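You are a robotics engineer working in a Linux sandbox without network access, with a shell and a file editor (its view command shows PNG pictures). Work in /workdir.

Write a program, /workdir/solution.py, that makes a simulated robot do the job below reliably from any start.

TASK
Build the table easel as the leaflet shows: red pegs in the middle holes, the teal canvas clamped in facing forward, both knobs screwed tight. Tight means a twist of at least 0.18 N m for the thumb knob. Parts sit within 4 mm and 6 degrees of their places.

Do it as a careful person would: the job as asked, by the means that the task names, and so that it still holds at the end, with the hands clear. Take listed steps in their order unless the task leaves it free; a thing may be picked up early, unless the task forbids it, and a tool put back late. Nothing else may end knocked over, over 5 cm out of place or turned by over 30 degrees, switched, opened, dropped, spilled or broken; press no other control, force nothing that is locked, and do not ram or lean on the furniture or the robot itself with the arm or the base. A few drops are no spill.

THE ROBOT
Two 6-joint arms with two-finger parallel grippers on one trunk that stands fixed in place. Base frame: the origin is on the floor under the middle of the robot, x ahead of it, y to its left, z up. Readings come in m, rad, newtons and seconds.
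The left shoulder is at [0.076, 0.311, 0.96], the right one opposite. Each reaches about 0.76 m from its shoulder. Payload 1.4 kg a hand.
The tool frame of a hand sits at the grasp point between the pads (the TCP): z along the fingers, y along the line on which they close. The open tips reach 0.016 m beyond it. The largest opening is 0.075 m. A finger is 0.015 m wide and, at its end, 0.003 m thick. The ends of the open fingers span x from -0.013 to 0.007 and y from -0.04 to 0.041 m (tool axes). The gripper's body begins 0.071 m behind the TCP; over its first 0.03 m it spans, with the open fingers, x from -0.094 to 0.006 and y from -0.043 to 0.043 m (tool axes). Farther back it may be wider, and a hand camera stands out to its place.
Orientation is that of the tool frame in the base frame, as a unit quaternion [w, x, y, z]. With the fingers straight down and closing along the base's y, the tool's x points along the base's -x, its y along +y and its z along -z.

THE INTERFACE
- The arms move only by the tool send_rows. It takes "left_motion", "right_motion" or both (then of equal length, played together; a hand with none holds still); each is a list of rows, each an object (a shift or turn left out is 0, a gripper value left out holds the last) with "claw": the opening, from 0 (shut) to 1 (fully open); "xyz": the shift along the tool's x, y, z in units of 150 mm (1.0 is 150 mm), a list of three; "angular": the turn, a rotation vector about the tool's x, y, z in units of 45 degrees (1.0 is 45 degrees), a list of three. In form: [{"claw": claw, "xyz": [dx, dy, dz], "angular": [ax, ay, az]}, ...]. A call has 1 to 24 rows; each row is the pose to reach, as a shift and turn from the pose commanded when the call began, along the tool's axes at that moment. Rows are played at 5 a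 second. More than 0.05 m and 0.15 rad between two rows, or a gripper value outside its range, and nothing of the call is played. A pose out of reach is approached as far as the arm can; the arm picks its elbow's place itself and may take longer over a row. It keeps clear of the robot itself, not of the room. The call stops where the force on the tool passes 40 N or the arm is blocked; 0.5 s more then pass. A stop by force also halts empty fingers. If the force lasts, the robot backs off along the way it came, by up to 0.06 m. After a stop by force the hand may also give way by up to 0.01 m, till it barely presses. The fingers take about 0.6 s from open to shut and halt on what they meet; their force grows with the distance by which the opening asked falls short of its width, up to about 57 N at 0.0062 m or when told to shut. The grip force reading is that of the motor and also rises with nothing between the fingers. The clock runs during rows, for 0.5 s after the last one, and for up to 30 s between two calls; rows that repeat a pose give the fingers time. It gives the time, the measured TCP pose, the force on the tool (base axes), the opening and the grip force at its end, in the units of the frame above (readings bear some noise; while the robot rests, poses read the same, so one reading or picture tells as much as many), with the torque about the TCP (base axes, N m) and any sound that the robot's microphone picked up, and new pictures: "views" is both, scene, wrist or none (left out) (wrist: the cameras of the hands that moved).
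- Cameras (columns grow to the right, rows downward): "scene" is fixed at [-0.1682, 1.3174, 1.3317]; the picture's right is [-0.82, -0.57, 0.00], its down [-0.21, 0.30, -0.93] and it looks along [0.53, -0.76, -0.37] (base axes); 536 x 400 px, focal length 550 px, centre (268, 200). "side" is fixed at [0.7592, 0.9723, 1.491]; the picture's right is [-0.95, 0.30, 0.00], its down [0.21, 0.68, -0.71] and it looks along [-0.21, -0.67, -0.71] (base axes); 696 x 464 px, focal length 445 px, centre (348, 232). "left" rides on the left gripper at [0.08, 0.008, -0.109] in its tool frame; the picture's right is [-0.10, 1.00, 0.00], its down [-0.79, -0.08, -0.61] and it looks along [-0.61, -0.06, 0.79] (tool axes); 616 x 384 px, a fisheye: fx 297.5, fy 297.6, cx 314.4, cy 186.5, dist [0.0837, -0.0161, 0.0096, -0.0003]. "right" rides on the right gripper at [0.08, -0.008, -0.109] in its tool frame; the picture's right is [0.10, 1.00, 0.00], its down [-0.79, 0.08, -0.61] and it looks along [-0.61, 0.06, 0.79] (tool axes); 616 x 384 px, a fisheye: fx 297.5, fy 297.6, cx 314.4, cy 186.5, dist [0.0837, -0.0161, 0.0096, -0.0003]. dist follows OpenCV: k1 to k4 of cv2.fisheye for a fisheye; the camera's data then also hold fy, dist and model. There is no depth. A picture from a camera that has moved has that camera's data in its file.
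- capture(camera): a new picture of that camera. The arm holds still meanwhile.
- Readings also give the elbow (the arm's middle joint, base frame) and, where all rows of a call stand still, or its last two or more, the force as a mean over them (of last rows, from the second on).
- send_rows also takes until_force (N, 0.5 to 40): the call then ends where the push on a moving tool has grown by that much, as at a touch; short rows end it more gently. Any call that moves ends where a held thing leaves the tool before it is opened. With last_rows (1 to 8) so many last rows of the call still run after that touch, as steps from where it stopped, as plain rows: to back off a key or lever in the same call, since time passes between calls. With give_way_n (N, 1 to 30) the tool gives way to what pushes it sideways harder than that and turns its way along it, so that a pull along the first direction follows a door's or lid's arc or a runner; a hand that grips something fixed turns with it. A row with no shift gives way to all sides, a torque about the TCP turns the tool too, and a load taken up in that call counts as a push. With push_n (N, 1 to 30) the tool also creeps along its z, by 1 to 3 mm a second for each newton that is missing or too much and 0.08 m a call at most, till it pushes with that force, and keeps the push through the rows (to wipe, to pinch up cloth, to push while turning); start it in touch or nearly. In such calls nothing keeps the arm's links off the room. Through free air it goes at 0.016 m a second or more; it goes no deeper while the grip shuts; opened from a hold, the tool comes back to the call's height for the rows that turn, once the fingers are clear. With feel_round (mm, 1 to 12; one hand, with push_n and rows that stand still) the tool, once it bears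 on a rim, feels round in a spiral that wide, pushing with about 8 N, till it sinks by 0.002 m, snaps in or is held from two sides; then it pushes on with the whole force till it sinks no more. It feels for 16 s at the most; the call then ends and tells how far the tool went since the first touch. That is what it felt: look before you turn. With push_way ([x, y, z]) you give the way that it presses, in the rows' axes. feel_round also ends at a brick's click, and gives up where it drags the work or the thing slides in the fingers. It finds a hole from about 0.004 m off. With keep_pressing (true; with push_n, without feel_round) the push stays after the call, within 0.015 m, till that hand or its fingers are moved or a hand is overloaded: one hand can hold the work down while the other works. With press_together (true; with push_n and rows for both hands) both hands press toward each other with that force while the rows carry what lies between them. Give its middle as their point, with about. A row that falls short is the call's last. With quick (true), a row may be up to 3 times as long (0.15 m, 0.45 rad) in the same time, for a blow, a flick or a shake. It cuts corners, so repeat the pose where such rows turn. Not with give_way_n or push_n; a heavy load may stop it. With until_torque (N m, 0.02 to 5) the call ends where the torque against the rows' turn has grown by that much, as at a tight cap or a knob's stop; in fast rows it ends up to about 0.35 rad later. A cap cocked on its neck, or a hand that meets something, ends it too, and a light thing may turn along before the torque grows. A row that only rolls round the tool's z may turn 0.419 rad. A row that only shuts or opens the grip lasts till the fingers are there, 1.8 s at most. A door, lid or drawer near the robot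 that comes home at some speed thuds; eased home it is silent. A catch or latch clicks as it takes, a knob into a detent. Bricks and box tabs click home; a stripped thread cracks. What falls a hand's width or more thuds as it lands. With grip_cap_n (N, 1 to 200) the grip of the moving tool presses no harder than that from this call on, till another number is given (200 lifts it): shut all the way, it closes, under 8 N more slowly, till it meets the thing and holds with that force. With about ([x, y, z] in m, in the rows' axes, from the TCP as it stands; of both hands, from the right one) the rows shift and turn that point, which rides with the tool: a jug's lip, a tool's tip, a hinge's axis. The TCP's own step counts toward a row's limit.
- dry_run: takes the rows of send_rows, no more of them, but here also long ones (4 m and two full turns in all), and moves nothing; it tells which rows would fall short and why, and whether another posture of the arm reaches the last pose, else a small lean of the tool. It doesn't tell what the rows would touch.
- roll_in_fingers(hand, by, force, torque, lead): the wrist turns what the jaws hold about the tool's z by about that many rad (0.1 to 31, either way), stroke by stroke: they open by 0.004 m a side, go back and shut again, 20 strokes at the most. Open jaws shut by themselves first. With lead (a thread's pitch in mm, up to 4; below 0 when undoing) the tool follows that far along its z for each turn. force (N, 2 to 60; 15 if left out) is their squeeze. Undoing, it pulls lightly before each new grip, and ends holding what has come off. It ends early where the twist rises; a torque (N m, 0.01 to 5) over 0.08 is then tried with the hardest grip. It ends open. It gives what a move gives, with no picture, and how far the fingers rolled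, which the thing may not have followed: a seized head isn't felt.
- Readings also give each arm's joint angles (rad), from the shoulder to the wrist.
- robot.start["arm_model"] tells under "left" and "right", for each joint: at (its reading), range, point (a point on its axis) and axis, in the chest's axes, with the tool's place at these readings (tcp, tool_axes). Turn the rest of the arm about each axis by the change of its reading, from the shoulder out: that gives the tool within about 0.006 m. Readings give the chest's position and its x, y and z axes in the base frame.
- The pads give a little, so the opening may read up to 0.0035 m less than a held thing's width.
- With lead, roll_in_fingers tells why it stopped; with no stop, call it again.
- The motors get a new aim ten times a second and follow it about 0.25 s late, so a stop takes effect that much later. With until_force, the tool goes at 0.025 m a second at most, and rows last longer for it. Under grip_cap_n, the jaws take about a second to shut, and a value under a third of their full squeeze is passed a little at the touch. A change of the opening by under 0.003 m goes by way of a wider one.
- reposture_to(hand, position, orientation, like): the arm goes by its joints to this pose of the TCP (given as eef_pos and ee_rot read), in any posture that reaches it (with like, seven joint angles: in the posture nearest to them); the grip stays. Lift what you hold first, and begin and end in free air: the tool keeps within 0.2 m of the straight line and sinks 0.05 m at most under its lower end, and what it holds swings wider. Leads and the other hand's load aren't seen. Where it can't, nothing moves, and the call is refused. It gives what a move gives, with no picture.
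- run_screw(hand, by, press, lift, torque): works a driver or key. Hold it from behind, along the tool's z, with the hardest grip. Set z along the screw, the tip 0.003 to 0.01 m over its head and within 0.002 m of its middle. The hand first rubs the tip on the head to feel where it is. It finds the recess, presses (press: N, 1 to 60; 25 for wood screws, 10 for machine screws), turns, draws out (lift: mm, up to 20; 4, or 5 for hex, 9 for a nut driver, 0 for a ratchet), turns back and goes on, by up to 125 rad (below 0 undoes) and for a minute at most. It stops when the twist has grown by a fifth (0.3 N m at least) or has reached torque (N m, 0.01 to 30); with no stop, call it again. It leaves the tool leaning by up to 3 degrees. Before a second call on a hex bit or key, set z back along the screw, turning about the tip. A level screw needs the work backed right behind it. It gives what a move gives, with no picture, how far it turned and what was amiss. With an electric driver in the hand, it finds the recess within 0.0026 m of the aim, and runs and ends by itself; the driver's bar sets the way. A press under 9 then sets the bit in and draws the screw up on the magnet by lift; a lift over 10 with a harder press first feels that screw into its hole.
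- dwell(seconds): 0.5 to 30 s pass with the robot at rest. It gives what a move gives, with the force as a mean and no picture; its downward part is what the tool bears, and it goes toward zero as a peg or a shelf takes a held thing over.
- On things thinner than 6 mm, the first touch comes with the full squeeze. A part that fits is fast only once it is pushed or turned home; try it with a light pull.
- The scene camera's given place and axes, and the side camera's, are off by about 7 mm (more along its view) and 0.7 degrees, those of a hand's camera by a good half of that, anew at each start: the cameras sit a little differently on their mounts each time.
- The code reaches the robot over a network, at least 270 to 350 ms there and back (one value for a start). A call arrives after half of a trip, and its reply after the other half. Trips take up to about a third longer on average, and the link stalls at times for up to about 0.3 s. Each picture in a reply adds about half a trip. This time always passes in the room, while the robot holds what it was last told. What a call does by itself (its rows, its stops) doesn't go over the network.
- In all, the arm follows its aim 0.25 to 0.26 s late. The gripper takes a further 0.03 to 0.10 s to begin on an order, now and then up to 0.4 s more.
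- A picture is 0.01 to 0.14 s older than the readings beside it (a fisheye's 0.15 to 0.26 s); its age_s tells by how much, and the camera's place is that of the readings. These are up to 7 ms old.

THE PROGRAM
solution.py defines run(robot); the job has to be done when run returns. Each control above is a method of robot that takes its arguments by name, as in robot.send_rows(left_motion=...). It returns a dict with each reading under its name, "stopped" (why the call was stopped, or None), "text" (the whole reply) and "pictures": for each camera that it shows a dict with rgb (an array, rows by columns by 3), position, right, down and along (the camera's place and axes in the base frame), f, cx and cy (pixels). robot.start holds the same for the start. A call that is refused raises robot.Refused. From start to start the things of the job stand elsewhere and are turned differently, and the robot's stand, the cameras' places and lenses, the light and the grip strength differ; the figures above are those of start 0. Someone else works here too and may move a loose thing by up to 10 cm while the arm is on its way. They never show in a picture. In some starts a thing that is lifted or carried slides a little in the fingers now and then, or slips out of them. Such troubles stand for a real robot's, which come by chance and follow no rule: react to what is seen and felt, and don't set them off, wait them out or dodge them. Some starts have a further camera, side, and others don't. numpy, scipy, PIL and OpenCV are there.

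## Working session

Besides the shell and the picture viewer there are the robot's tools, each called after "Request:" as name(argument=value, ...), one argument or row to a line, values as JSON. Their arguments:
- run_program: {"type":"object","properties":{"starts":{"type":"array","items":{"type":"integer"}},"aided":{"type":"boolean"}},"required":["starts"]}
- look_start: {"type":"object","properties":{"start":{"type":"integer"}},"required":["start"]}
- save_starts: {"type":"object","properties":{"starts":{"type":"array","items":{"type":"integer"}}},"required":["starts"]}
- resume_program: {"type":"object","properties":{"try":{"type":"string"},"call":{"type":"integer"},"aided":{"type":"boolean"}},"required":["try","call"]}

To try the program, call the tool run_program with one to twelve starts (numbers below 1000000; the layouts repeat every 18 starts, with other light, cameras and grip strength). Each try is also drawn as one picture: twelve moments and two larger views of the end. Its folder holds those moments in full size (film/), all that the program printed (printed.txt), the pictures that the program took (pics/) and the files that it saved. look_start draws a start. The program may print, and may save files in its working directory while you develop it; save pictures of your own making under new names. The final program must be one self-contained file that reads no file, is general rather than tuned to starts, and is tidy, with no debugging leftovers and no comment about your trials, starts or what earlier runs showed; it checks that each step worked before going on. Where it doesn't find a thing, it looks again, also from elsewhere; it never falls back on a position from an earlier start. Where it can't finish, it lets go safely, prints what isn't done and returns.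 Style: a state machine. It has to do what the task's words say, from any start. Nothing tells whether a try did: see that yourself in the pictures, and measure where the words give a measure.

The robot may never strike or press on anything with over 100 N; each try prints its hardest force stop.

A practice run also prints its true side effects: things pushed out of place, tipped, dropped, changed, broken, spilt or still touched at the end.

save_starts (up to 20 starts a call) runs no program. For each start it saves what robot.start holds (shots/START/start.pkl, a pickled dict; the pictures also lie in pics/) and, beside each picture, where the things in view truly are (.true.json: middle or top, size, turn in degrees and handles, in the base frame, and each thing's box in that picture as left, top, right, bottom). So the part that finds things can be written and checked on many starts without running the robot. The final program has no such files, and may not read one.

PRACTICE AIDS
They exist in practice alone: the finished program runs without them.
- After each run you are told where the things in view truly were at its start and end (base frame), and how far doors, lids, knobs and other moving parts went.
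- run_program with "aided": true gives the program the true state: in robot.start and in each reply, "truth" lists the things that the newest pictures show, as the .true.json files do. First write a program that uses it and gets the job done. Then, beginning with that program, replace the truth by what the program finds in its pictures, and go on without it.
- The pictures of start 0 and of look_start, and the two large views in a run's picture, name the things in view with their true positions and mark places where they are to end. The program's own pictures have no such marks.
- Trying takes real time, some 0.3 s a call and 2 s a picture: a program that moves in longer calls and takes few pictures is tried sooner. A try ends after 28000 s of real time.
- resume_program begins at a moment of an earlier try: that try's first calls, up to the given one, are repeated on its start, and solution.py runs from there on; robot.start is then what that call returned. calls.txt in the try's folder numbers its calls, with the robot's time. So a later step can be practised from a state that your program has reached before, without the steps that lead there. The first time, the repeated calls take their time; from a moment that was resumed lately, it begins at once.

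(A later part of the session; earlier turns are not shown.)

```bash
cd /workdir && cat src/h_plans.py
```

```text
from g_survey import *

# ---------------------------------------------------------------- where to take hold of the parts

TIP_REACH, TIP_HALF_WIDTH = 0.0154, 0.0065
LIFT = 0.04
HOVER = 0.018
CELL = 0.0025
BLOCK_SHIFT, BLOCK_TURN = 0.043, rad(26)
SKEWS = rad((8, 16, 24))
FIXED = ("peg block", "canvas block", "canvas", "leaflet")
EASEL_HEIGHT = 0.29
LINK_PIECE = Shape([turned((LINK_RADIUS, -LINK_RADIUS), (LINK_RADIUS, LINK_RADIUS))[::2]])


class Grasp:
    """The tool's pose in a part's frame, the part's width there, and how unwelcome it is."""

    def __init__(self, T, width, cost):
        self.T, self.width, self.cost = T, width, cost


def grasps(point, closing, up, tilts, below, width, cost=0.0):
    """Grasps of a point from above, tilted about the closing line, with the fingertips reaching
    so far below the point."""
    found = []
    for tilt in rad(tilts):
        z = -up * np.cos(tilt) + np.cross(closing, up) * np.sin(tilt)
        ahead = min((below - TIP_HALF_WIDTH * abs(np.sin(tilt))) / np.cos(tilt), TIP_REACH)
        found += [Grasp(frame(point + z * (ahead - TIP_REACH), z, s * closing), width,
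                        cost + 0.02 * tilt ** 2) for s in BOTH]
    return found


def edge_grasps(tilt, height):
    """Grasps of the canvas by the strips that stand out beside the uprights."""
    found = []
    for side, s in itertools.product(BOTH, BOTH):
        z = vec(-side * np.cos(tilt), 0, -np.sin(tilt))
        tip = vec(side * (0.0635 + TIP_HALF_WIDTH * np.sin(tilt)), 0, height)
        found.append(Grasp(frame(tip - TIP_REACH * z, z, s * EY), 0.016, 0.03 * tilt))
    return found


def corner_grasps(x, tilt):
    """Grasps of a runner of the foot by the corner that stands out behind the back bar."""
    z = vec(0, -np.sin(tilt), -np.cos(tilt))
    return [Grasp(frame(vec(x, 0.0926, 0.027) - (TIP_REACH + 0.0035) * z, z, s * EX), 0.028, 0.3)
            for s in BOTH]


TILTS = (-52, -45, -35, -20, 0, 20, 35, 45, 52)
SOME_TILTS = (-45, -22, 0, 22, 45)
GRASPS = {
    "upright": [g for z in (0.07, 0.085, 0.105, 0.13)
                for g in grasps(vec(0, 0, z), EX, EY, (-45, -30, -15, 0, 15, 30), 0.005, 0.020,
                                2 * abs(z - 0.085))],
    "peg": (grasps(vec(0, 0, 0.0095), EX, EY, TILTS, 0.0055, 0.014)
            + grasps(vec(0, 0, -0.002), EZ, EY, (0, 20, 35, 45, 52), 0.0055, 0.036, 0.2)
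            + grasps(vec(0, 0, 0.009), EX, EZ, (0, 15, 30, 45), 0.0055, 0.014)),
    "ledge": [g for x in (-0.11, -0.095, -0.08, -0.04, 0, 0.04, 0.08, 0.095, 0.11)
              for g in grasps(vec(x, 0, 0.007), EY, EZ, TILTS, 0.0055, 0.058, abs(x))],
    "canvas": [g for tilt in (0, 15, 30, 45, 60, 75, 90) for z in (0.06, 0.086)[tilt > 45:]
               for g in edge_grasps(rad(tilt), z)],
    "clamp": [g for x in (-0.055, -0.035, -0.015, 0, 0.015, 0.035, 0.055)
              for g in grasps(vec(x, 0, 0.010), EY, EZ, TILTS, 0.008, 0.048, 2 * abs(x))],
    "rail": [g for x in (0, 0.025, 0.05)
             for g in grasps(vec(x, 0, 0.006), EY, EZ, TILTS, 0.005, 0.022, 3 * x)],
    "knob": grasps(vec(0, 0, 0.012), EY, EZ, (0, 15, 25, 35, 45, 52), 0.007, 0.0275),
    "cup": grasps(vec(0, 0, 0.022), EY, EZ, (0, 20, 35, 45, 52), 0.006, 0.038),
    "foot": ([g for x in (-0.05, 0, 0.05)
              for g in grasps(vec(x, 0.0776, 0.02), EY, EZ, SOME_TILTS, 0.015, 0.030, abs(x) + 0.03)]
             + [g for x in (-0.099, 0.099) for y in (-0.088, 0.035)
                for g in grasps(vec(x, y, 0.02), EX, EZ, SOME_TILTS, 0.012, 0.028, 0.1)]
             + [g for x in (-0.099, 0.099) for tilt in (25, 38, 50) for g in corner_grasps(x, rad(tilt))]
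             + [Grasp(BAR @ g.T, g.width, g.cost)
                for g in grasps(vec(0, 0, -0.015), EY, EZ, SOME_TILTS[1:-1], 0.02, 0.038)]),
}


def opening_for(width, room_each_side):
    return min(width + 2 * room_each_side, FULL_OPENING)


def ease(spare):
    """What it is worth that the joints keep this far from their limits; below 0: not feasible."""
    return np.where(spare > 0.04, 0.3 + 0.7 * np.tanh(spare / 0.2), -1.0)


def nominal_spare(hand, poses):
    """The room that the joints have at these poses of the tool, leaving the arm's errors aside."""
    return joint_room(*inverse(hand, poses))


class Hold:
    """A way for an arm to hold a part: a grasp, the part's spin in it, and what it is worth."""

    def __init__(self, arm, grasp, spin, worth, skew=0.0):
        self.arm, self.grasp, self.spin, self.worth, self.skew = arm, grasp, spin, worth, skew
        self.T, self.gap = spin @ grasp.T, FAR

    def opening(self, room_each_side):
        return opening_for(self.grasp.width + 0.025 * abs(self.skew), room_each_side)


def best_worth(holds):
    return max((hold.worth for hold in holds), default=-1.0)


def reachable_holds(arm, kind, choices, path):
    """The holds, best first, with which the arm can follow this path of the part."""
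    if not choices:
        return []
    tools = SPINS[kind] @ np.array([g.T for g in choices])[:, None]
    Q, spare = arm.solve(np.array(path)[:, None, None] @ tools)
    worth = ease(spare.min(0)) - 0.03 * (Q[0, ..., 4:] ** 2).sum(-1)
    holds = [Hold(arm, choices[i], SPINS[kind][j], worth[i, j] - choices[i].cost)
             for i, j in np.argwhere(worth > 0)]
    return sorted(holds, key=lambda hold: -hold.worth)


def skewed_holds(arm, kind, choices, T, skew):
    """Holds with the jaws askew on a lying part, which turns into line as they shut."""
    holds, up = [], T[2, :3]
    for grasp in choices:
        spin = SPINS[kind][np.argmin((T @ SPINS[kind] @ grasp.T)[:, 2, 2]
                                     + np.abs((T @ SPINS[kind] @ grasp.T)[:, 2, 1]))]
        for spin in SPINS[kind] if len(SPINS[kind]) == 2 else [spin]:
            pivot = apply(spin @ grasp.T, 0.01 * EZ)
            spin = shift(*pivot) @ turn(up, skew) @ shift(*-pivot) @ spin
            worth = ease(arm.solve(np.array(pick_path(T)) @ spin @ grasp.T)[1].min())
            if worth > 0:
                holds.append(Hold(arm, grasp, spin, worth - grasp.cost - 0.8 * abs(skew), skew))
    return holds


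def off(T, distance):
    """The pose of a part that is drawn back from T along its own z axis."""
    return T @ shift(0, 0, distance)


def laid_flat(body, T):
    """The pose nearest to T in which the body lies on the table."""
    lying = LYING[body.kind]
    options = [T @ spin @ inv(lying) for spin in SPINS[body.kind]]
    best = max(options, key=lambda option: option[2, 2])
    level = turn(EZ, np.arctan2(best[1, 0] - best[0, 1], best[0, 0] + best[1, 1])) @ lying
    offset = apply(T, body.shape.middle) - apply(level, body.shape.middle)
    return moved(level, vec(offset[0], offset[1], TABLE_Z))


def pick_path(T, way=EZ):
    return [moved(T, z * way) for z in (0, 0.012, LIFT)]


def level_tools(kind, grasp):
    """The tool's poses for this grasp that come from above, with level jaws, as the part lies."""
    tools = SPINS[kind] @ grasp.T
    vertical = (LYING[kind] @ tools)[:, 2]
    return tools[(np.abs(vertical[:, 1]) < 0.2) & (vertical[:, 2] < 0.1)]


def fit_path(place, seat):
    return [off(seat, d) for d in np.linspace(0, place.entry + HOVER, 3 + int(place.entry / 0.04))]


def fitting_tools(place, earlier):
    """The grasps that can be had from the table, each with the tool's poses in the foot's frame
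    at which it leaves the hand clear of the easel all the way in."""
    standing = shift(0, 0, TABLE_Z)
    easel = [(SHAPES["foot"], standing)] + [(SHAPES[p.kind], standing @ p.local) for p in earlier]
    found = []
    for grasp in GRASPS[place.kind]:
        tools, opening = SPINS[place.kind] @ grasp.T, opening_for(grasp.width, 0.007)
        lying = standing @ LYING[place.kind] @ shift(0, 0, 0.006 * (place.kind == "canvas"))
        if hand_gaps(lying @ tools, opening, [], True).max() < 0.003:
            continue
        for T in fit_path(place, standing @ place.local):
            tools = tools[hand_gaps(T @ tools, opening, easel) > 0.002] if len(tools) else tools
        found += [(grasp, place.local @ tool, off(place.local, place.entry + HOVER) @ tool)
                  for tool in tools[::1 + len(tools) // 7]]
    return found


def fitting_worth(arm, tools, feet):
    """For each pose of the foot, the worth of the best of these tools for the arm."""
    spare = np.minimum(*(arm.solve(feet[:, None] @ np.array([tool[k] for tool in tools]))[1] for k in (1, 2)))
    return (ease(spare) - [tool[0].cost for tool in tools]).max(1)


def placed_as(bodies):
    return [(body.shape, body.pose) for body in bodies]


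def thinned(points):
    """One of the points for each small cell of space."""
    return points[np.unique(np.round(points / 0.012), axis=0, return_index=True)[1]]


def clearance_map(placed):
    """Over a grid on the table, the distance to the nearest of these placed shapes."""
    free = np.ones((480, 800), np.uint8)
    for shape, T in placed:
        for solid in shape.solids:
            cells = (apply(T, solid.corners)[:, 1::-1] + vec(0.9, 0)) / CELL
            cv2.fillConvexPoly(free, cv2.convexHull(np.round(cells).astype(np.int32)), 0)
    return cv2.distanceTransform(free, cv2.DIST_L2, 5) * CELL


def clearance_at(grid, x, y):
    return grid[np.clip(np.round(x / CELL).astype(int), 0, len(grid) - 1),
                np.clip(np.round((y + 0.9) / CELL).astype(int), 0, grid.shape[1] - 1)]


def homeness(block, poses):
    """Above 0 for the poses that are near enough to where a block stood at first."""
    E = inv(block.home) @ poses
    return np.minimum(1 - np.linalg.norm(E[..., :2, 3], axis=-1) / BLOCK_SHIFT,
                      1 - np.arcsin(np.minimum(np.abs(E[..., 1, 0]), 1)) / BLOCK_TURN)


def swept_by(hold, path):
    """The room that the hand takes along a part's path, and the arm at its start, as (shape, pose)."""
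    balls = link_balls(*hold.arm.links(hold.arm.solve(path[0] @ hold.T)[0])[1:])
    return ([(shape, T @ hold.T) for T in path for shape in (jaws(50), PALM, CAMERA)]
            + [(LINK_PIECE, shift(*ball)) for ball in balls if ball[2] < TABLE_Z + EASEL_HEIGHT + LINK_RADIUS])


class Planner:
    """Chooses arms, grasps and spots on the table. Holds that have failed are worth less."""

    def __init__(self, belief):
        self.belief, self.failed = belief, collections.Counter()

    def clear_holds(self, holds, body, path, least_gap, ignored=()):
        """Those of the holds that keep the hand clear of all else along the part's path; each
        is charged for coming close."""
        rest = self.belief.placed([body, *ignored, *self.belief.arms.values()])
        own = [(b.shape, path[0] @ inv(body.pose) @ b.pose) for b in self.belief.bodies
               if b is body or b.parent is body]
        found, groups = [], {}
        for hold in holds:
            groups.setdefault((hold.arm, hold.opening(0.007)), []).append(hold)
        for (arm, opening), group in groups.items():
            tips = lowest(jaws(round(opening * 1000)), path[0] @ np.array([hold.T for hold in group]))
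            group = [hold for hold, z in zip(group, tips) if z > -0.0015]
            for T in path:
                if not group:
                    break
                Q = arm.solve(T @ np.array([hold.T for hold in group]))[0]
                gaps = Room(arm, opening, rest + own * (T is path[0])).gaps(Q, True)
                for hold, gap in zip(group, gaps):
                    hold.gap = min(gap, hold.gap)
                group = [hold for hold in group if hold.gap > least_gap]
            for hold in group:
                hold.worth -= 60 * max(0.0065 - hold.gap, 0) + 0.25 * self.failed[body, arm, hold.grasp]
            found += group
        return sorted(found, key=lambda hold: -hold.worth)

    def holds_along(self, body, path, least_gap, choices=None, arms=None, ignored=()):
        holds = [hold for arm in arms or self.belief.arms.values()
                 for hold in reachable_holds(arm, body.kind, choices or GRASPS[body.kind], path)]
        return self.clear_holds(holds, body, path, least_gap, ignored)

    def picks(self, body, T, **options):
        """The ways to pick the body up, or to set it down, at the pose T."""
        return self.holds_along(body, pick_path(T), 0.003, **options)

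    def fittings(self, body, place, least_gap=0.0008, **options):
        """The ways to hold the body while it goes into its place."""
        seat = self.belief.foot.pose @ place.local
        return self.holds_along(body, fit_path(place, seat), least_gap, **options)

    def all_picks(self, body, ignored=()):
        """The ways to pick the body up where it is; if none is easy, also those with the jaws askew."""
        picks = self.picks(body, body.pose, ignored=ignored)
        if body.pose[2, 2] > 0.9 and body.kind in ROUND or best_worth(picks) > 0.7 and body.kind != "canvas":
            return picks
        choices = [grasp for grasp in GRASPS[body.kind] if grasp.width == GRASPS[body.kind][0].width]
        holds = [hold for arm in self.belief.arms.values() for skew in SKEWS for s in BOTH
                 for hold in skewed_holds(arm, body.kind, choices, body.pose, s * skew)]
        picks += self.clear_holds(holds, body, pick_path(body.pose), 0.003, ignored)
        block = self.belief.block_under(body)
        for pick in picks if block else []:
            pick.worth -= self.harm(block, body.pose @ pick.T @ inv(body.pose @ pick.grasp.T) @ block.pose)
        return sorted(picks, key=lambda hold: -hold.worth)

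    def harm(self, block, T):
        """How bad it is if a block is turned to this pose, away from its place or toward loose parts."""
        gaps = [shape_gap(block.shape, np.array([block.pose, T]), b.shape, b.pose, 0.05) for b in self.movable(block)]
        crowding = max(before - after for before, after in gaps)
        return np.clip(0.25 - homeness(block, T), 0, 0.3) + 0.3 * (homeness(block, T) < 0) + np.clip(40 * crowding, 0, 0.4)

    def movable(self, body):
        """The things on the table, other than this body, that may be put elsewhere."""
        return [b for b in self.belief.bodies if b is not body and b.parent is None and b.kind not in FIXED]

    def blockers(self, body, hold, path):
        """The movable things that stand in the way of a hold along the body's path."""
        Q = hold.arm.solve(np.array(path) @ hold.T)[0]
        return [other for other in self.movable(body) if Room(
            hold.arm, hold.opening(0.007), [(b.shape, b.pose) for b in self.belief.bodies
                                            if b is other or b.parent is other]).gaps(Q, True).min() < hold.gap - 1e-4]

    def any_hold(self, kind):
        return [Hold(arm, grasp, np.eye(4), 1.0) for arm in self.belief.arms.values() for grasp in GRASPS[kind]]

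    @staticmethod
    def pairs(picks, ends):
        """Picks that suit one of the holds at the other end, best first, with what both are worth."""
        best = {(hold.arm, hold.grasp): hold.worth for hold in ends[::-1]}
        found = [(min(pick.worth, best[pick.arm, pick.grasp]) + 0.2 * (pick.worth + best[pick.arm, pick.grasp]), pick)
                 for pick in picks if (pick.arm, pick.grasp) in best]
        return sorted(found, key=lambda item: -item[0])

    def free_spots(self, body, keep_out):
        """Poses at which the body would lie on the table with room all round, and that room."""
        random, table, count = self.belief.random, self.belief.table, int(2000 + 1e5 * body.shape.radius)
        poses = np.tile(np.eye(4), (count, 1, 1))
        poses[:, :3, :3] = axis_turns(2, random.uniform(-np.pi, np.pi, count))
        poses[:, :3, 3] = random.uniform((0.22, -0.45, TABLE_Z), (0.72, 0.7, TABLE_Z), (count, 3))
        poses[:count // 10] = laid_flat(body, body.last_rest) @ inv(LYING[body.kind]) @ np.array(
            [flat(*random.normal(0, 0.01, 2), 0, random.normal(0, 0.1)) for _ in range(count // 10)])
        poses[:, 2, 3] = TABLE_Z
        poses = poses @ LYING[body.kind]
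        grid = clearance_map(self.belief.placed([body, *self.belief.arms.values()]))
        for point in thinned(body.shape.probes):
            points = poses[:, :3] @ np.r_[point, 1]
            poses = poses[(table.depth(points) < -0.025) & (clearance_at(grid, *points.T[:2]) > 0.01)]
        poses = poses[:1500]
        room = np.full(len(poses), 0.05)
        for shape, T in self.belief.placed([body]) + list(keep_out):
            room = np.minimum(room, shape_gap(body.shape, poses, shape, T, 0.05))
            poses, room = poses[room > 0.012], room[room > 0.012]
        return poses, room

    @staticmethod
    def reach_at(kind, spots, holds):
        """For each spot, the worth of the best of these holds there, by the arms' reach alone."""
        worth = np.full(len(spots), -1.0)
        best = {(hold.arm, hold.grasp): hold.worth for hold in holds[::-1]}
        for (arm, grasp), value in best.items():
            tools = level_tools(kind, grasp)
            if len(tools):
                spare = nominal_spare(arm.hand, spots[:, None] @ tools).max(1)
                worth = np.maximum(worth, np.minimum(ease(spare) - grasp.cost, value))
        return worth

    def stopover(self, body, picks, uses, keep_out=()):
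        """A pick and a spot on the table from which the body can be taken up again with one of
        the holds that are of use, as (worth, pick, spot); None if there is none."""
        spots, room = self.free_spots(body, keep_out)
        worth = np.minimum(self.reach_at(body.kind, spots, picks), self.reach_at(body.kind, spots, uses))
        far = np.linalg.norm(spots[:, :3, 3] - body.pose[:3, 3], axis=1)
        found, choices = [], list({hold.grasp: None for hold in picks + uses})
        for k in np.argsort(-(worth + 4 * room - 0.1 * far))[:min(40, np.sum(worth > 0))]:
            there = self.picks(body, spots[k], choices=choices)
            before, after = self.pairs(picks, there), self.pairs(there, uses)
            if before and after:
                found.append((min(before[0][0], after[0][0]) + 4 * room[k] - 0.2, before[0][1], spots[k]))
            if len(found) == 4:
                break
        return max(found, key=lambda item: item[0], default=None)
```

```bash
cd /workdir && cat src/m_pushing.py
```

```text
from l_screwing import *

# ---------------------------------------------------------------- pushing things along the table

STRIDE, STRIDES = 0.01, 10
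STAND_OFF = 0.007
STICK_GRASPS = [g for z in (0.22, 0.19, 0.16)
                for g in grasps(vec(0, 0, z), EX, EY, (30, 15, 0, -15, -30), 0.005, 0.020)
                if g.T[2, 0] < 0]


def planar(points):
    """Points on the table as complex numbers."""
    return points[..., 0] + 1j * points[..., 1]


def spatial(z, height=0.0):
    return np.stack([np.real(z), np.imag(z), np.full(np.shape(z), height)], -1)


def ground_poses(z, u):
    """Poses on the table from places and headings."""
    poses = np.tile(np.eye(4), np.shape(z) + (1, 1))
    poses[..., :3, :3], poses[..., :3, 3] = axis_turns(2, np.angle(u)), spatial(z, TABLE_Z)
    return poses


def ground_of(body):
    T = laid_flat(body, body.pose) @ inv(LYING[body.kind])
    return planar(T[:3, 3]), planar(T[:3, 0])


class Pushes:
    """The pushes that a lying thing can be given, and the places and headings that they take it
    to, stride by stride, all in its own frame. A push off its middle turns it."""

    def __init__(self, kind):
        shape = SHAPES[kind]
        points = planar(apply(LYING[kind], shape.probes))
        self.outline = planar(thinned(apply(LYING[kind], shape.probes)[:, :2]))
        centre = planar(apply(LYING[kind], vec(0, 0, 0.008) if kind == "peg" else shape.middle))
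        count, rows = 24 if kind in ("knob", "cup") else 4, []
        for way in np.exp(2j * np.pi * np.arange(count) / count):
            extent = (points - centre) / way
            for share in (-0.8, -0.4, 0, 0.4, 0.8) if extent.imag.max() > 0.05 else (0,):
                rows.append((way * (extent.real.min() + 1j * share * extent.imag.max()), way))
        contact, self.ways = np.array(rows).T
        self.contacts, z, u, track = centre + contact, centre, 1, []
        for _ in range(STRIDES):
            arm = u * contact
            spin = STRIDE * (arm.conj() * self.ways).imag / (np.abs(arm) ** 2 + 0.8 * shape.radius ** 2)
            z, u = z + STRIDE * self.ways - 1j * spin * arm, u * np.exp(1j * spin)
            track.append((z - u * centre, u))
        self.places, self.headings = np.transpose(track, (1, 2, 0))
        self.tips = self.contacts[:, None] + self.ways[:, None] * (STRIDE * np.arange(STRIDES + 1) - 0.016)
        self.sticking = np.abs(np.angle(self.headings)) < rad(32)
        self.openers = self.sticking.copy()

    def first_of(self, belief, body, worth_at, pusher, most):
        """The first of a few pushes that take the body to where it is worth something, as its
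        number and its strides; None if there are no such pushes."""
        grid = clearance_map(belief.placed([body, *belief.riders(body), *belief.arms.values()]))

        def room(z):
            return clearance_at(grid, z.real, z.imag)

        z, u = (np.array([value]) for value in ground_of(body))
        needed = min(0.008, room(z + u * self.outline).min() - 0.002)
        cost, first, seen = np.zeros(1), None, []
        for _ in range(most):
            z, u = z[:, None, None], u[:, None, None]
            Z, U, tips = z + u * self.places, u * self.headings, z + u * self.tips
            gaps = room(Z[..., None] + U[..., None] * self.outline).min(-1)
            free = (room(tips) > 0.017) & (np.abs(tips - planar(arm_base(pusher.arm.hand))) < pusher.reach)
            free = free[..., :1] & free[..., 1:] & (gaps > needed) & (belief.table.depth(spatial(Z, TABLE_Z)) < -0.06)
            n, m, k = np.nonzero(np.cumprod(free & (self.openers if first is None else self.sticking), -1))
            tolls = np.cumsum(STRIDE * (1 + 3 * np.clip(1 - gaps / 0.02, 0, 1)), -1)
            cost, first = cost[n] + 0.1 + tolls[n, m, k], np.c_[m, k] if first is None else first[n]
            z, u = Z[n, m, k], U[n, m, k]
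            keys = np.round(z / 0.012) + 1000 * np.round(np.angle(u) / 0.2)
            order = np.argsort(cost)
            keep = order[np.unique(keys[order], return_index=True)[1]]
            keep = belief.random.permutation(keep[~np.isin(keys[keep], seen)])[:1200]
            z, u, cost, first, seen = z[keep], u[keep], cost[keep], first[keep], np.r_[seen, keys[keep]]
            if not len(z):
                return None
            worth = worth_at(ground_poses(z, u) @ LYING[body.kind])
            if worth.max() > 0:
                best = np.argmax(np.where(worth > 0, worth - 2 * cost, -np.inf))
                print("   plan", body.kind, _ + 1, first[best], "to %.0f %.0f %.0f" % (z[best].real * 1e3, z[best].imag * 1e3, np.degrees(np.angle(u[best]))), "worth %.2f" % worth[best])  #D
                return first[best]
        return None


def pick_worth(kind, poses, obstacles, least_gap):
    """For each pose of a lying part, by how much a hand is at ease picking it up there."""
    opening = opening_for(GRASPS[kind][0].width, 0.01)
    tools, costs = map(np.array, zip(*[(tool, grasp.cost) for grasp in GRASPS[kind]
                                       for tool in level_tools(kind, grasp)]))
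    usable = hand_gaps(poses[0] @ tools, opening, [], True) > 0.004
    tools, costs = poses[:, None] @ tools[usable], costs[usable]
    worth = ease(np.maximum(*(nominal_spare(hand, tools) for hand in HANDS))) - costs
    result = np.full(len(poses), -1.0)
    for best in np.argsort(-worth, axis=1).T[:12:2]:
        k = np.flatnonzero((worth[np.arange(len(poses)), best] > 0.6) & (result <= 0))
        gaps = np.min([shape_gap(shape, tools[k, best[k]], still, T, 0.02) for still, T in obstacles
                       for shape in (jaws(round(opening * 1000)), PALM, CAMERA)], axis=0)
        result[k] = np.where(gaps > least_gap, worth[k, best[k]] - 0.6 + 15 * (gaps - least_gap), -1)
    return result


class Pusher:
    """What an arm pushes with: an upright in this grasp, or else its shut fingers."""

    def __init__(self, arm, grasp=None):
        self.arm, self.grasp = arm, grasp
        self.shape, self.local = (SHAPES["upright"], inv(grasp.T)) if grasp else (jaws(0), np.eye(4))
        self.reach = 0.82 if grasp else 0.705

    def stances(self, point, way):
        """Poses of the tool that have the tip at this point of the table, each with its cost."""
        out, found = unit((point - arm_base(self.arm.hand)) * vec(1, 1, 0)), []
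        if self.grasp:
            for lean, quarter in itertools.product(rad((0, 10, 20, 30)), range(4)):
                up = EZ * np.cos(lean) - out * np.sin(lean)
                T = frame(point, up, np.cross(np.cross(EZ, way), up)) @ turn(EZ, quarter * np.pi / 2)
                found.append((T @ shift(0, 0, -0.005), 0.8 * abs(up @ way) + 0.3 * lean + 0.1 * (quarter % 2)))
        else:
            for tilt, roll in itertools.product(rad((15, 30, 42, 52)), rad((-45, 0, 45))):
                T = frame(point, out * np.sin(tilt) - EZ * np.cos(tilt), np.cross(EZ, out)) @ turn(EZ, roll)
                found.append((T @ shift(0, 0, 0.003 - TIP_REACH), 0.1 * abs(roll)))
        poses, costs = map(np.array, zip(*found))
        poses[:, 2, 3] += (0.0025 if self.grasp else 0.005) - lowest(self.shape, poses)
        return poses @ inv(self.local), costs


class Push:
    """One push of a body. tool is the pose in which the pusher first touches it, or None if the
    arm cannot make the push."""

    def __init__(self, belief, body, pushes, number, stride, pusher):
        self.belief, self.body, self.pusher, self.arm = belief, body, pusher, pusher.arm
        z, u = ground_of(body)
        self.start, self.way = body.middle, spatial(u * pushes.ways[number])
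        self.length, self.worth, self.tool = STRIDE * (stride + 1), -1.0, None
        self.motion = (ground_poses(z + u * pushes.places[number, stride], u * pushes.headings[number, stride])
                       @ inv(ground_poses(z, u)))
        self.moving = [body] + belief.riders(body)
        tools, costs = pusher.stances(spatial(z + u * pushes.contacts[number], TABLE_Z), self.way)
        reachable = self.arm.solve(tools)[1] > 0
        for tool, cost in zip(tools[reachable], costs[reachable]):
            worth, tool = self.judge(tool)
            if worth > 0 and (self.tool is None or worth - cost > self.worth):
                self.worth, self.tool = worth - cost, tool

    def path(self, tool):
        """The tool's poses: over the start, at the start, at the end and over the end."""
        before, rise = -STAND_OFF * self.way, 0.035 * EZ
        return np.array([moved(tool, step) for step in (
            before + rise, before, self.length * self.way, self.length * self.way + before + rise)])

    def judge(self, tool):
        pusher, body = self.pusher, self.body
        tools = np.array([moved(tool, -back * self.way) for back in np.arange(0, 0.04, 0.001)])
        tool = tools[np.argmax(shape_gap(pusher.shape, tools @ pusher.local, body.shape, body.pose, 0.01) > 0)]
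        Q, spare = self.arm.solve(self.path(tool))
        if spare.min() < 0.08:
            return -1.0, tool
        load = pusher.grasp and (pusher.shape, pusher.local)
        opening = pusher.grasp.width if pusher.grasp else 0.0
        rest = self.belief.placed(self.moving + list(self.belief.arms.values()))
        Q = np.vstack([Q, np.linspace(Q[1], Q[2], 5)[1:-1]])
        hand_gap = Room(self.arm, opening, rest).gaps(Q, True).min()
        if hand_gap < (0.012 if load else 0.006):
            return -1.0, tool
        gap = min(Room(self.arm, opening, rest, load).gaps(Q, True).min(),
                  Room(self.arm, opening, placed_as(self.moving), load).gaps(Q[:2], True).min() + 0.002)
        return (float(ease(spare.min())) - 20 * (FAR - hand_gap) if gap > 0.005 else -1.0), tool

    def make(self, hands):
        """Come down behind the body, push it while the other hand watches, and see where it is."""
        arm, body, belief = self.arm, self.body, self.belief
        stick, watcher = belief.held(arm), arm
        hands.go(arm, self.path(self.tool)[0], speed=0.12, opening=None if stick else 0.0)
        if stick:
            hands.look(arm, stick)
            ends = [self.start, apply(self.motion, self.start)]
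            if hands.watch(hands.other(arm), ends, [body, stick], self.path(self.tool)):
                watcher = hands.other(arm)
        for k in (0, 1, 1):
            fit = hands.look(watcher, body)
            if fit.lines > 10 and fit.quality < NO_FIT or norm(body.middle - self.start) > 0.015:
                hands.lose(body, "is not where it was")
            hands.hover(arm, self.path(self.corrected())[k])
        print("  push", body.kind, arm.hand, self.way * 10, "%.0f" % (self.length * 1e3), body.middle * 1e3, tr(hands.robot.last, body.kind))  #D
        path = self.path(self.corrected())
        poses = [self.motion @ b.pose for b in self.moving]
        try:
            hands.glide(arm, path[2], 0.003)
        finally:
            for b, T in zip(self.moving, poses):
                belief.put(b, None, T, ON_TABLE + self.length * vec(0.1, 0.1, 0, 0, 0, 2))
        hands.glide(arm, moved(path[2], -STAND_OFF * self.way), 0.003)
        hands.line(arm, path[3])
        if hands.look(watcher, body).quality < FAIR_FIT:
            body.missed = LOST
        print("  pushed", body.middle * 1e3, "off", delta(poses[0], body.pose), tr(hands.robot.last, body.kind), stick and delta(self.pusher.local, stick.local))  #D

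    def corrected(self):
        """The tool's first touch, with the body and the stick as they have now been seen."""
        stick, tool = self.belief.held(self.arm), moved(self.tool, self.body.middle - self.start)
        if stick:
            return moved(tool, (tool @ self.pusher.local)[:3, 3] - (tool @ stick.local)[:3, 3])
        return tool


def next_push(belief, body, pushers, worth_at, most=6):
    """The next of up to so many pushes that bring the body to where it is worth something, once
    for each of these pushers of one arm that can make it."""
    pushes = Pushes(body.kind)
    for _ in range(8):
        first = pushes.first_of(belief, body, worth_at, pushers[0], most)
        if first is None:
            break
        stride = min(first[1], 2) if "block" in body.kind else first[1]
        options = [Push(belief, body, pushes, first[0], stride, pusher) for pusher in pushers]
        options = [push for push in options if push.tool is not None]
        if options:
            return options
        pushes.openers[first[0], first[1] // 2:] = False
    return []
```

```bash
cd /workdir && cat src/k_fitting.py
```

```text
from j_hands import *

# ---------------------------------------------------------------- fitting a part into its place

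GAP = 0.006
THREADED = ("ledge", "clamp", "rail")
RINGS = (0.0015, 0.0025, 0.0035, 0.0045, 0.002, 0.003)

# How far past its entry a part has to get to be surely in, and the force that takes it in.
ENTERING = {"upright": (0.008, 2.0), "peg": (0.008, 1.2), "ledge": (0.036, 0.4), "clamp": (0.036, 0.4),
            "rail": (0.007, 0.8), "knob": (0.002, 0.6), "cup": (0.006, 0.6)}


def misplacement(body, place):
    """How far a part on the easel is from its place: its middle's shift along the place's axes,
    and its angle."""
    E = inv(place.local) @ body.local
    E = E @ nearest_spin(body.kind, inv(E))
    return apply(E, body.shape.middle) - body.shape.middle, norm(rotvec(E))


def is_astray(body, place):
    return body.kind == "peg" and norm(misplacement(body, place)[0][:2]) > 0.012


def nearest_spin(kind, T):
    """Of the turns that leave a part the same, the one nearest to T."""
    if kind in ROUND:
        return turn(EZ, np.arctan2(T[1, 0] - T[0, 1], T[0, 0] + T[1, 1]))
    return min(SPINS[kind], key=lambda spin: norm(rotvec(inv(spin) @ T)))


class Fitting:
    """A part on its way into its place. Its depth is how far it still has to go."""

    def __init__(self, hands, body, place):
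        self.hands, self.belief, self.body, self.place = hands, hands.belief, body, place
        self.foot, self.arm, self.watcher = hands.belief.foot, None, None
        self.spin, self.beside, self.entered, self.clear = np.eye(4), np.zeros(3), False, place.entry + GAP
        self.uprights = sorted((b for b in self.belief.all("upright") if b.parent is self.foot and b is not body),
                               key=lambda b: abs(b.local[0, 3] - place.local[0, 3]))

    def axis_at(self, depth):
        """The place's frame at this depth, following the ledge or the uprights as they truly stand."""
        T = self.foot.pose @ off(self.place.local, depth)
        if self.body.kind == "cup":
            return self.belief.all("ledge")[0].pose @ shift(np.sign(self.place.local[0, 3]) * CUP_X, -0.001, depth)
        if self.body.kind in THREADED + ("peg", "knob"):
            errors = []
            for upright in self.uprights[:1 + (self.body.kind in THREADED)]:
                ideal = self.foot.pose @ BAR @ shift(np.sign(upright.local[0, 3]) * POST_X, 0, -MORTISE_DEPTH)
                level = min(apply(inv(ideal), T[:3, 3])[2], STUD_END) * EZ
                errors.append(apply(upright.pose, level) - apply(ideal, level))
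            T = moved(T, np.mean(errors, axis=0))
        return T

    def part_at(self, depth):
        return self.axis_at(depth) @ self.spin

    def tool_at(self, depth):
        return moved(self.part_at(depth), self.axes() @ self.beside) @ inv(self.body.local)

    def axes(self):
        return (self.foot.pose @ self.place.local)[:3, :3]

    def depth(self):
        return (inv(self.axis_at(0)) @ self.body.pose)[2, 3]

    def tips(self):
        """The points of the part that meet the easel first."""
        if self.body.kind in THREADED:
            return [apply(inv(self.place.local @ self.spin) @ BAR, (s * POST_X, 0, 0)) * vec(1, 1, 0) for s in BOTH]
        return [vec(0, 0, -0.02 * (self.body.kind == "peg"))]

    def misses(self):
        """How far those points are beside their way, along the place's axes."""
        tips = self.tips()
        return (apply(self.body.pose, tips) - apply(self.part_at(self.depth()), tips)) @ self.axes() * vec(1, 1, 0)

    def leeway(self):
        return np.clip(self.misses().mean(0), -0.004, 0.004)

    def push(self, force):
        return -force * self.axes()[:, 2], apply(self.body.local, np.mean(self.tips(), axis=0))

    def look(self):
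        return [self.hands.look(arm, self.body) for arm in (self.arm, self.watcher) if arm]

    def recheck(self):
        """Look again after a touch. Once the part is in, the easel guides it better than the
        pictures do."""
        self.belief.loosen(self.foot, BUMPED)
        self.belief.loosen(self.body, IN_HAND * 0.7, self.arm.tool())
        self.look()
        if self.entered:
            self.beside = self.leeway()
        print("seen", delta(self.part_at(0), self.body.pose), tr(self.hands.robot.last, self.body.kind))  #D

    def get_watched(self, depth):
        other = self.hands.other(self.arm)
        mate = {"upright": [self.foot], "cup": self.belief.all("ledge")}.get(self.body.kind, self.uprights)[0]
        lines = [self.tool_at(d) for d in np.linspace(0, self.clear, 4)] if self.body.parent is self.arm else []
        self.watcher = None
        if self.hands.watch(other, apply(self.part_at(depth), self.tips()), [self.body, mate], lines):
            self.watcher = other
            self.hands.look(other, self.body)

    def look_over(self):
        """Look at the part on the easel with each hand's camera."""
        self.belief.loosen(self.body, ON_EASEL, self.body.pose)
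        for arm in self.hands.arms.values():
            self.hands.views_of(arm, [self.foot, self.body], self.body.middle, 1)

    def at_entry(self):
        return self.depth() < self.place.entry + HOVER and np.abs(self.misses()).max() < 0.015

    def choose_spin(self):
        holds = self.hands.planner.fittings(self.body, self.place, -0.0012, arms=[self.arm],
                                            choices=[self.hands.as_held(self.body).grasp])
        if not holds:
            raise Trouble(f"the {self.body.kind} cannot go into its place as it is held")
        self.spin = holds[0].spin

    def approach(self):
        self.arm = self.body.parent
        self.choose_spin()
        self.hands.go(self.arm, self.tool_at(self.place.entry + HOVER), speed=0.12)
        self.belief.loosen(self.body, IN_HAND / 2, self.arm.tool())
        self.hands.look(self.arm, self.body)
        self.get_watched(self.place.entry)

    def line_up(self):
        for _ in range(3):
            self.hands.hover(self.arm, self.tool_at(self.clear))
            if max(fit.quality for fit in self.look()) < NO_FIT:
                raise Trouble(f"the {self.body.kind} does not sit in the fingers as it did")
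            print("lined", delta(self.part_at(self.place.entry), self.body.pose), "bias", self.arm.bias * 1e3)  #D
            miss = np.linalg.norm(self.misses() - self.beside, axis=1).max()
            if miss < 0.0018 and abs(self.depth() - self.clear) < 0.003:
                return
        if miss > 0.0075:
            raise Trouble(f"the {self.body.kind} stays {miss * 1000:.0f} mm beside its way in")

    def circle(self, radius, force):
        """Rub the part lightly round its aim, so that it drops in where the hole truly is."""
        angles = np.arange(12) * 2 * np.pi / 10
        tool = self.tool_at(self.place.entry - 0.003)
        Q = self.arm.solve(np.array([moved(tool, self.axes() @ vec(np.cos(a), np.sin(a), 0) * radius)
                                     for a in angles]))[0]
        self.hands.play(self.arm, shaken(Q + give(self.arm, Q, *self.push(force)), np.full(len(Q), 1.4)))
        print(" ring %.1f" % (radius * 1e3), delta(self.part_at(0), self.body.pose))  #D

    def advance(self, goal, force, stride=0.005, patience=4):
        """Work the part in to this depth in short pushes, so that the soft wrist cannot cant it;
        shake harder while it sticks. Tells whether it got there."""
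        stalls, least = 0, stride
        while stalls < patience:
            before = self.depth()
            aim = max(before - stride, goal - 0.002)
            self.hands.glide(self.arm, self.tool_at(aim), 0.003, 1.4 + 0.4 * stalls, self.push(force))
            print(" adv %.1f" % (aim * 1e3), delta(self.part_at(0), self.body.pose))  #D
            if self.depth() < goal + 0.0005:
                return True
            stalls = stalls + 1 if before - self.depth() < 0.0012 else 0
            stride = min(stride * 1.6, 0.02) if self.depth() < aim + 0.002 else least
        return False

    def feel_way_in(self):
        """Come down on the entry and search round it. Tells whether the part went in."""
        entry, (bite, force) = self.place.entry, ENTERING[self.body.kind]
        self.hands.glide(self.arm, self.tool_at(entry - 0.003), 0.002, push=self.push(force / 2))
        print(" in", delta(self.part_at(0), self.body.pose))  #D
        for radius in (0,) + RINGS:
            if radius:
                self.circle(radius, force)
            if self.depth() < entry - 0.002 or not radius:
                self.beside = self.leeway() * bool(radius)
                self.advance(entry - bite, force, 0.004, 2)
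                if self.depth() < entry - min(0.75 * bite, 0.012):
                    self.recheck()
                    return self.depth() < entry - 0.7 * bite
                self.beside = np.zeros(3)
        return False

    def enter(self):
        for attempt in range(5):
            self.beside = np.zeros(3)
            if attempt % 2:
                self.get_watched(self.place.entry)
            self.line_up()
            if self.feel_way_in():
                self.entered, self.beside = True, self.leeway()
                print("  entered", self.body.kind, attempt, self.beside[:2] * 1e3)  #D
                return
            self.back_out(self.clear)
            self.belief.loosen(self.foot, BUMPED)
            self.belief.loosen(self.body, IN_HAND * 0.7, self.arm.tool())
        raise Trouble(f"the {self.body.kind} does not go into its place")

    def back_out(self, depth):
        """Draw the part straight back to this depth."""
        self.arm.aim, self.entered = self.arm.q, False
        way = max(depth - self.depth(), 0) * self.axes()[:, 2]
        self.hands.glide(self.arm, moved(self.arm.tool(), way), 0.003)

    def push_home(self, harder=0.0):
        force = harder + (1.5 if self.body.kind in ("upright", "peg") else 0.2)
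        if self.depth() > 0.05:
            self.advance(self.depth() - 0.03, force)
            self.recheck()
        for extra in (0.0, 1.0, 2.5):
            self.advance(-0.001, force + extra, patience=3)
            self.recheck()
            if self.depth() < -0.0055:
                if self.place.body is None or self.body.kind == "peg":
                    self.back_out(self.clear)
                raise Trouble(f"the {self.body.kind} meets nothing at its place")
            if self.depth() < 0.0015:
                return

    def resting(self):
        """Where the part will rest once it is let go, and the doubt about that."""
        depth, spin = max(self.depth(), 0.0), nearest_spin(self.body.kind, inv(self.axis_at(0)) @ self.body.pose)
        sag = 0.05 if self.body.kind in THREADED else 0.015
        return self.axis_at(depth) @ spin, (0.0015, 0.0015, 0.0015 + min(depth, 0.005), sag, 0.015, 0.01)

    def release(self):
        """Let go of the part on the easel, take the hand away and see where the part rests."""
        hands, body, belief = self.hands, self.body, self.belief
        T, doubt = self.resting()
        hands.let_go(body, self.foot, T, np.zeros(6))
        self.place.body, body.missed = body, 1
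        hands.withdraw(self.arm, self.axes()[:, 2] if body.kind == "canvas" else EZ)
        belief.loosen(body, doubt, body.pose)
        belief.loosen(self.foot, BUMPED)
        self.look()
        print("released", delta(self.part_at(0), body.pose), tr(hands.robot.last, body.kind), tr(hands.robot.last, "foot"))  #D

    def install(self):
        """Bring the held part to its place, put it in and take the hand away."""
        self.approach()
        self.enter()
        self.push_home()
        self.release()

    def regrip(self, choices=None):
        way = self.axes()[:, 2]
        holds = self.hands.planner.holds_along(self.body, pick_path(self.body.pose, way), 0.0008, choices)
        if not holds:
            raise Unsuited(f"no hand can get at the {self.body.kind} to push it home")
        self.arm, self.entered = holds[0].arm, True
        self.hands.grip(self.body, holds[0], way)
        self.spin = nearest_spin(self.body.kind, inv(self.axis_at(0)) @ self.body.pose)
        self.get_watched(self.depth())

    def reseat(self):
        """Take hold again of a part that is not quite home, and push it home; a peg in the
        wrong hole comes out first."""
        astray = is_astray(self.body, self.place)
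        self.regrip()
        if astray:
            self.back_out(self.clear)
            self.enter()
        self.recheck()
        self.push_home(1.0)
        self.release()


class Leaning(Fitting):
    """Stands the canvas on the ledge, midway between the lip and the uprights, and leans it back."""

    STANCE = shift(0, -0.0025, 0) @ turn(EX, -rad(1.5))

    def tips(self):
        return [vec(s * CANVAS_X, 0, 0) for s in BOTH]

    def depth(self):
        return apply(inv(self.axis_at(0)) @ self.body.pose, self.tips())[:, 2].max()

    def leeway(self):
        return np.zeros(3)

    def enter(self):
        """Lower the canvas. While it lands on the lip, its far end is turned more to the uprights;
        while it lands to one side, it is aimed more to the other."""
        side = np.sign(inv(self.body.local)[0, 3])
        near, landings = shift(side * CANVAS_X, 0, 0), 0
        for attempt in range(6):
            swing = turn(EZ, -side * rad(0.5 + 0.8 * landings))
            self.spin = shift(0, 0.001 * landings, 0) @ near @ swing @ inv(near) @ self.STANCE
            if not self.watcher or attempt == 3:
                self.get_watched(self.place.entry)
            self.line_up()
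            self.hands.glide(self.arm, self.tool_at(-0.0025), 0.002, push=self.push(0.3))
            if self.depth() > 0.001:
                self.advance(0.0, 0.5, 0.003, 2)
            self.recheck()
            aside = self.misses()[0, 0]
            if self.depth() < 0.002 and abs(aside) < 0.0013 + 0.0003 * attempt:
                self.entered = True
                return
            landings += self.depth() >= 0.002
            self.beside = np.clip(self.beside - 0.6 * aside * EX, -0.003, 0.003)
            self.back_out(self.clear)
        raise Trouble("the canvas does not come down behind the ledge's lip")

    def push_home(self, harder=0.0):
        """The canvas needs no push."""

    def resting(self):
        return self.body.pose, (0.001, 0.002, 0.001, 0.04, 0.01, 0.015)

    def reseat(self):
        """Take the canvas by a strip that stands out beside an upright, and stand it anew."""
        aside = misplacement(self.body, self.place)[0][0]
        self.regrip([Grasp(shift(-aside * (aside * g.T[0, 3] < 0), 0, 0) @ g.T, g.width, g.cost - aside * g.T[0, 3] * 300)
                     for g in GRASPS["canvas"]])
        if self.belief.all("clamp")[0].parent is self.foot:
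            self.clear = 0.003
        self.back_out(self.clear)
        self.enter()
        self.release()
```

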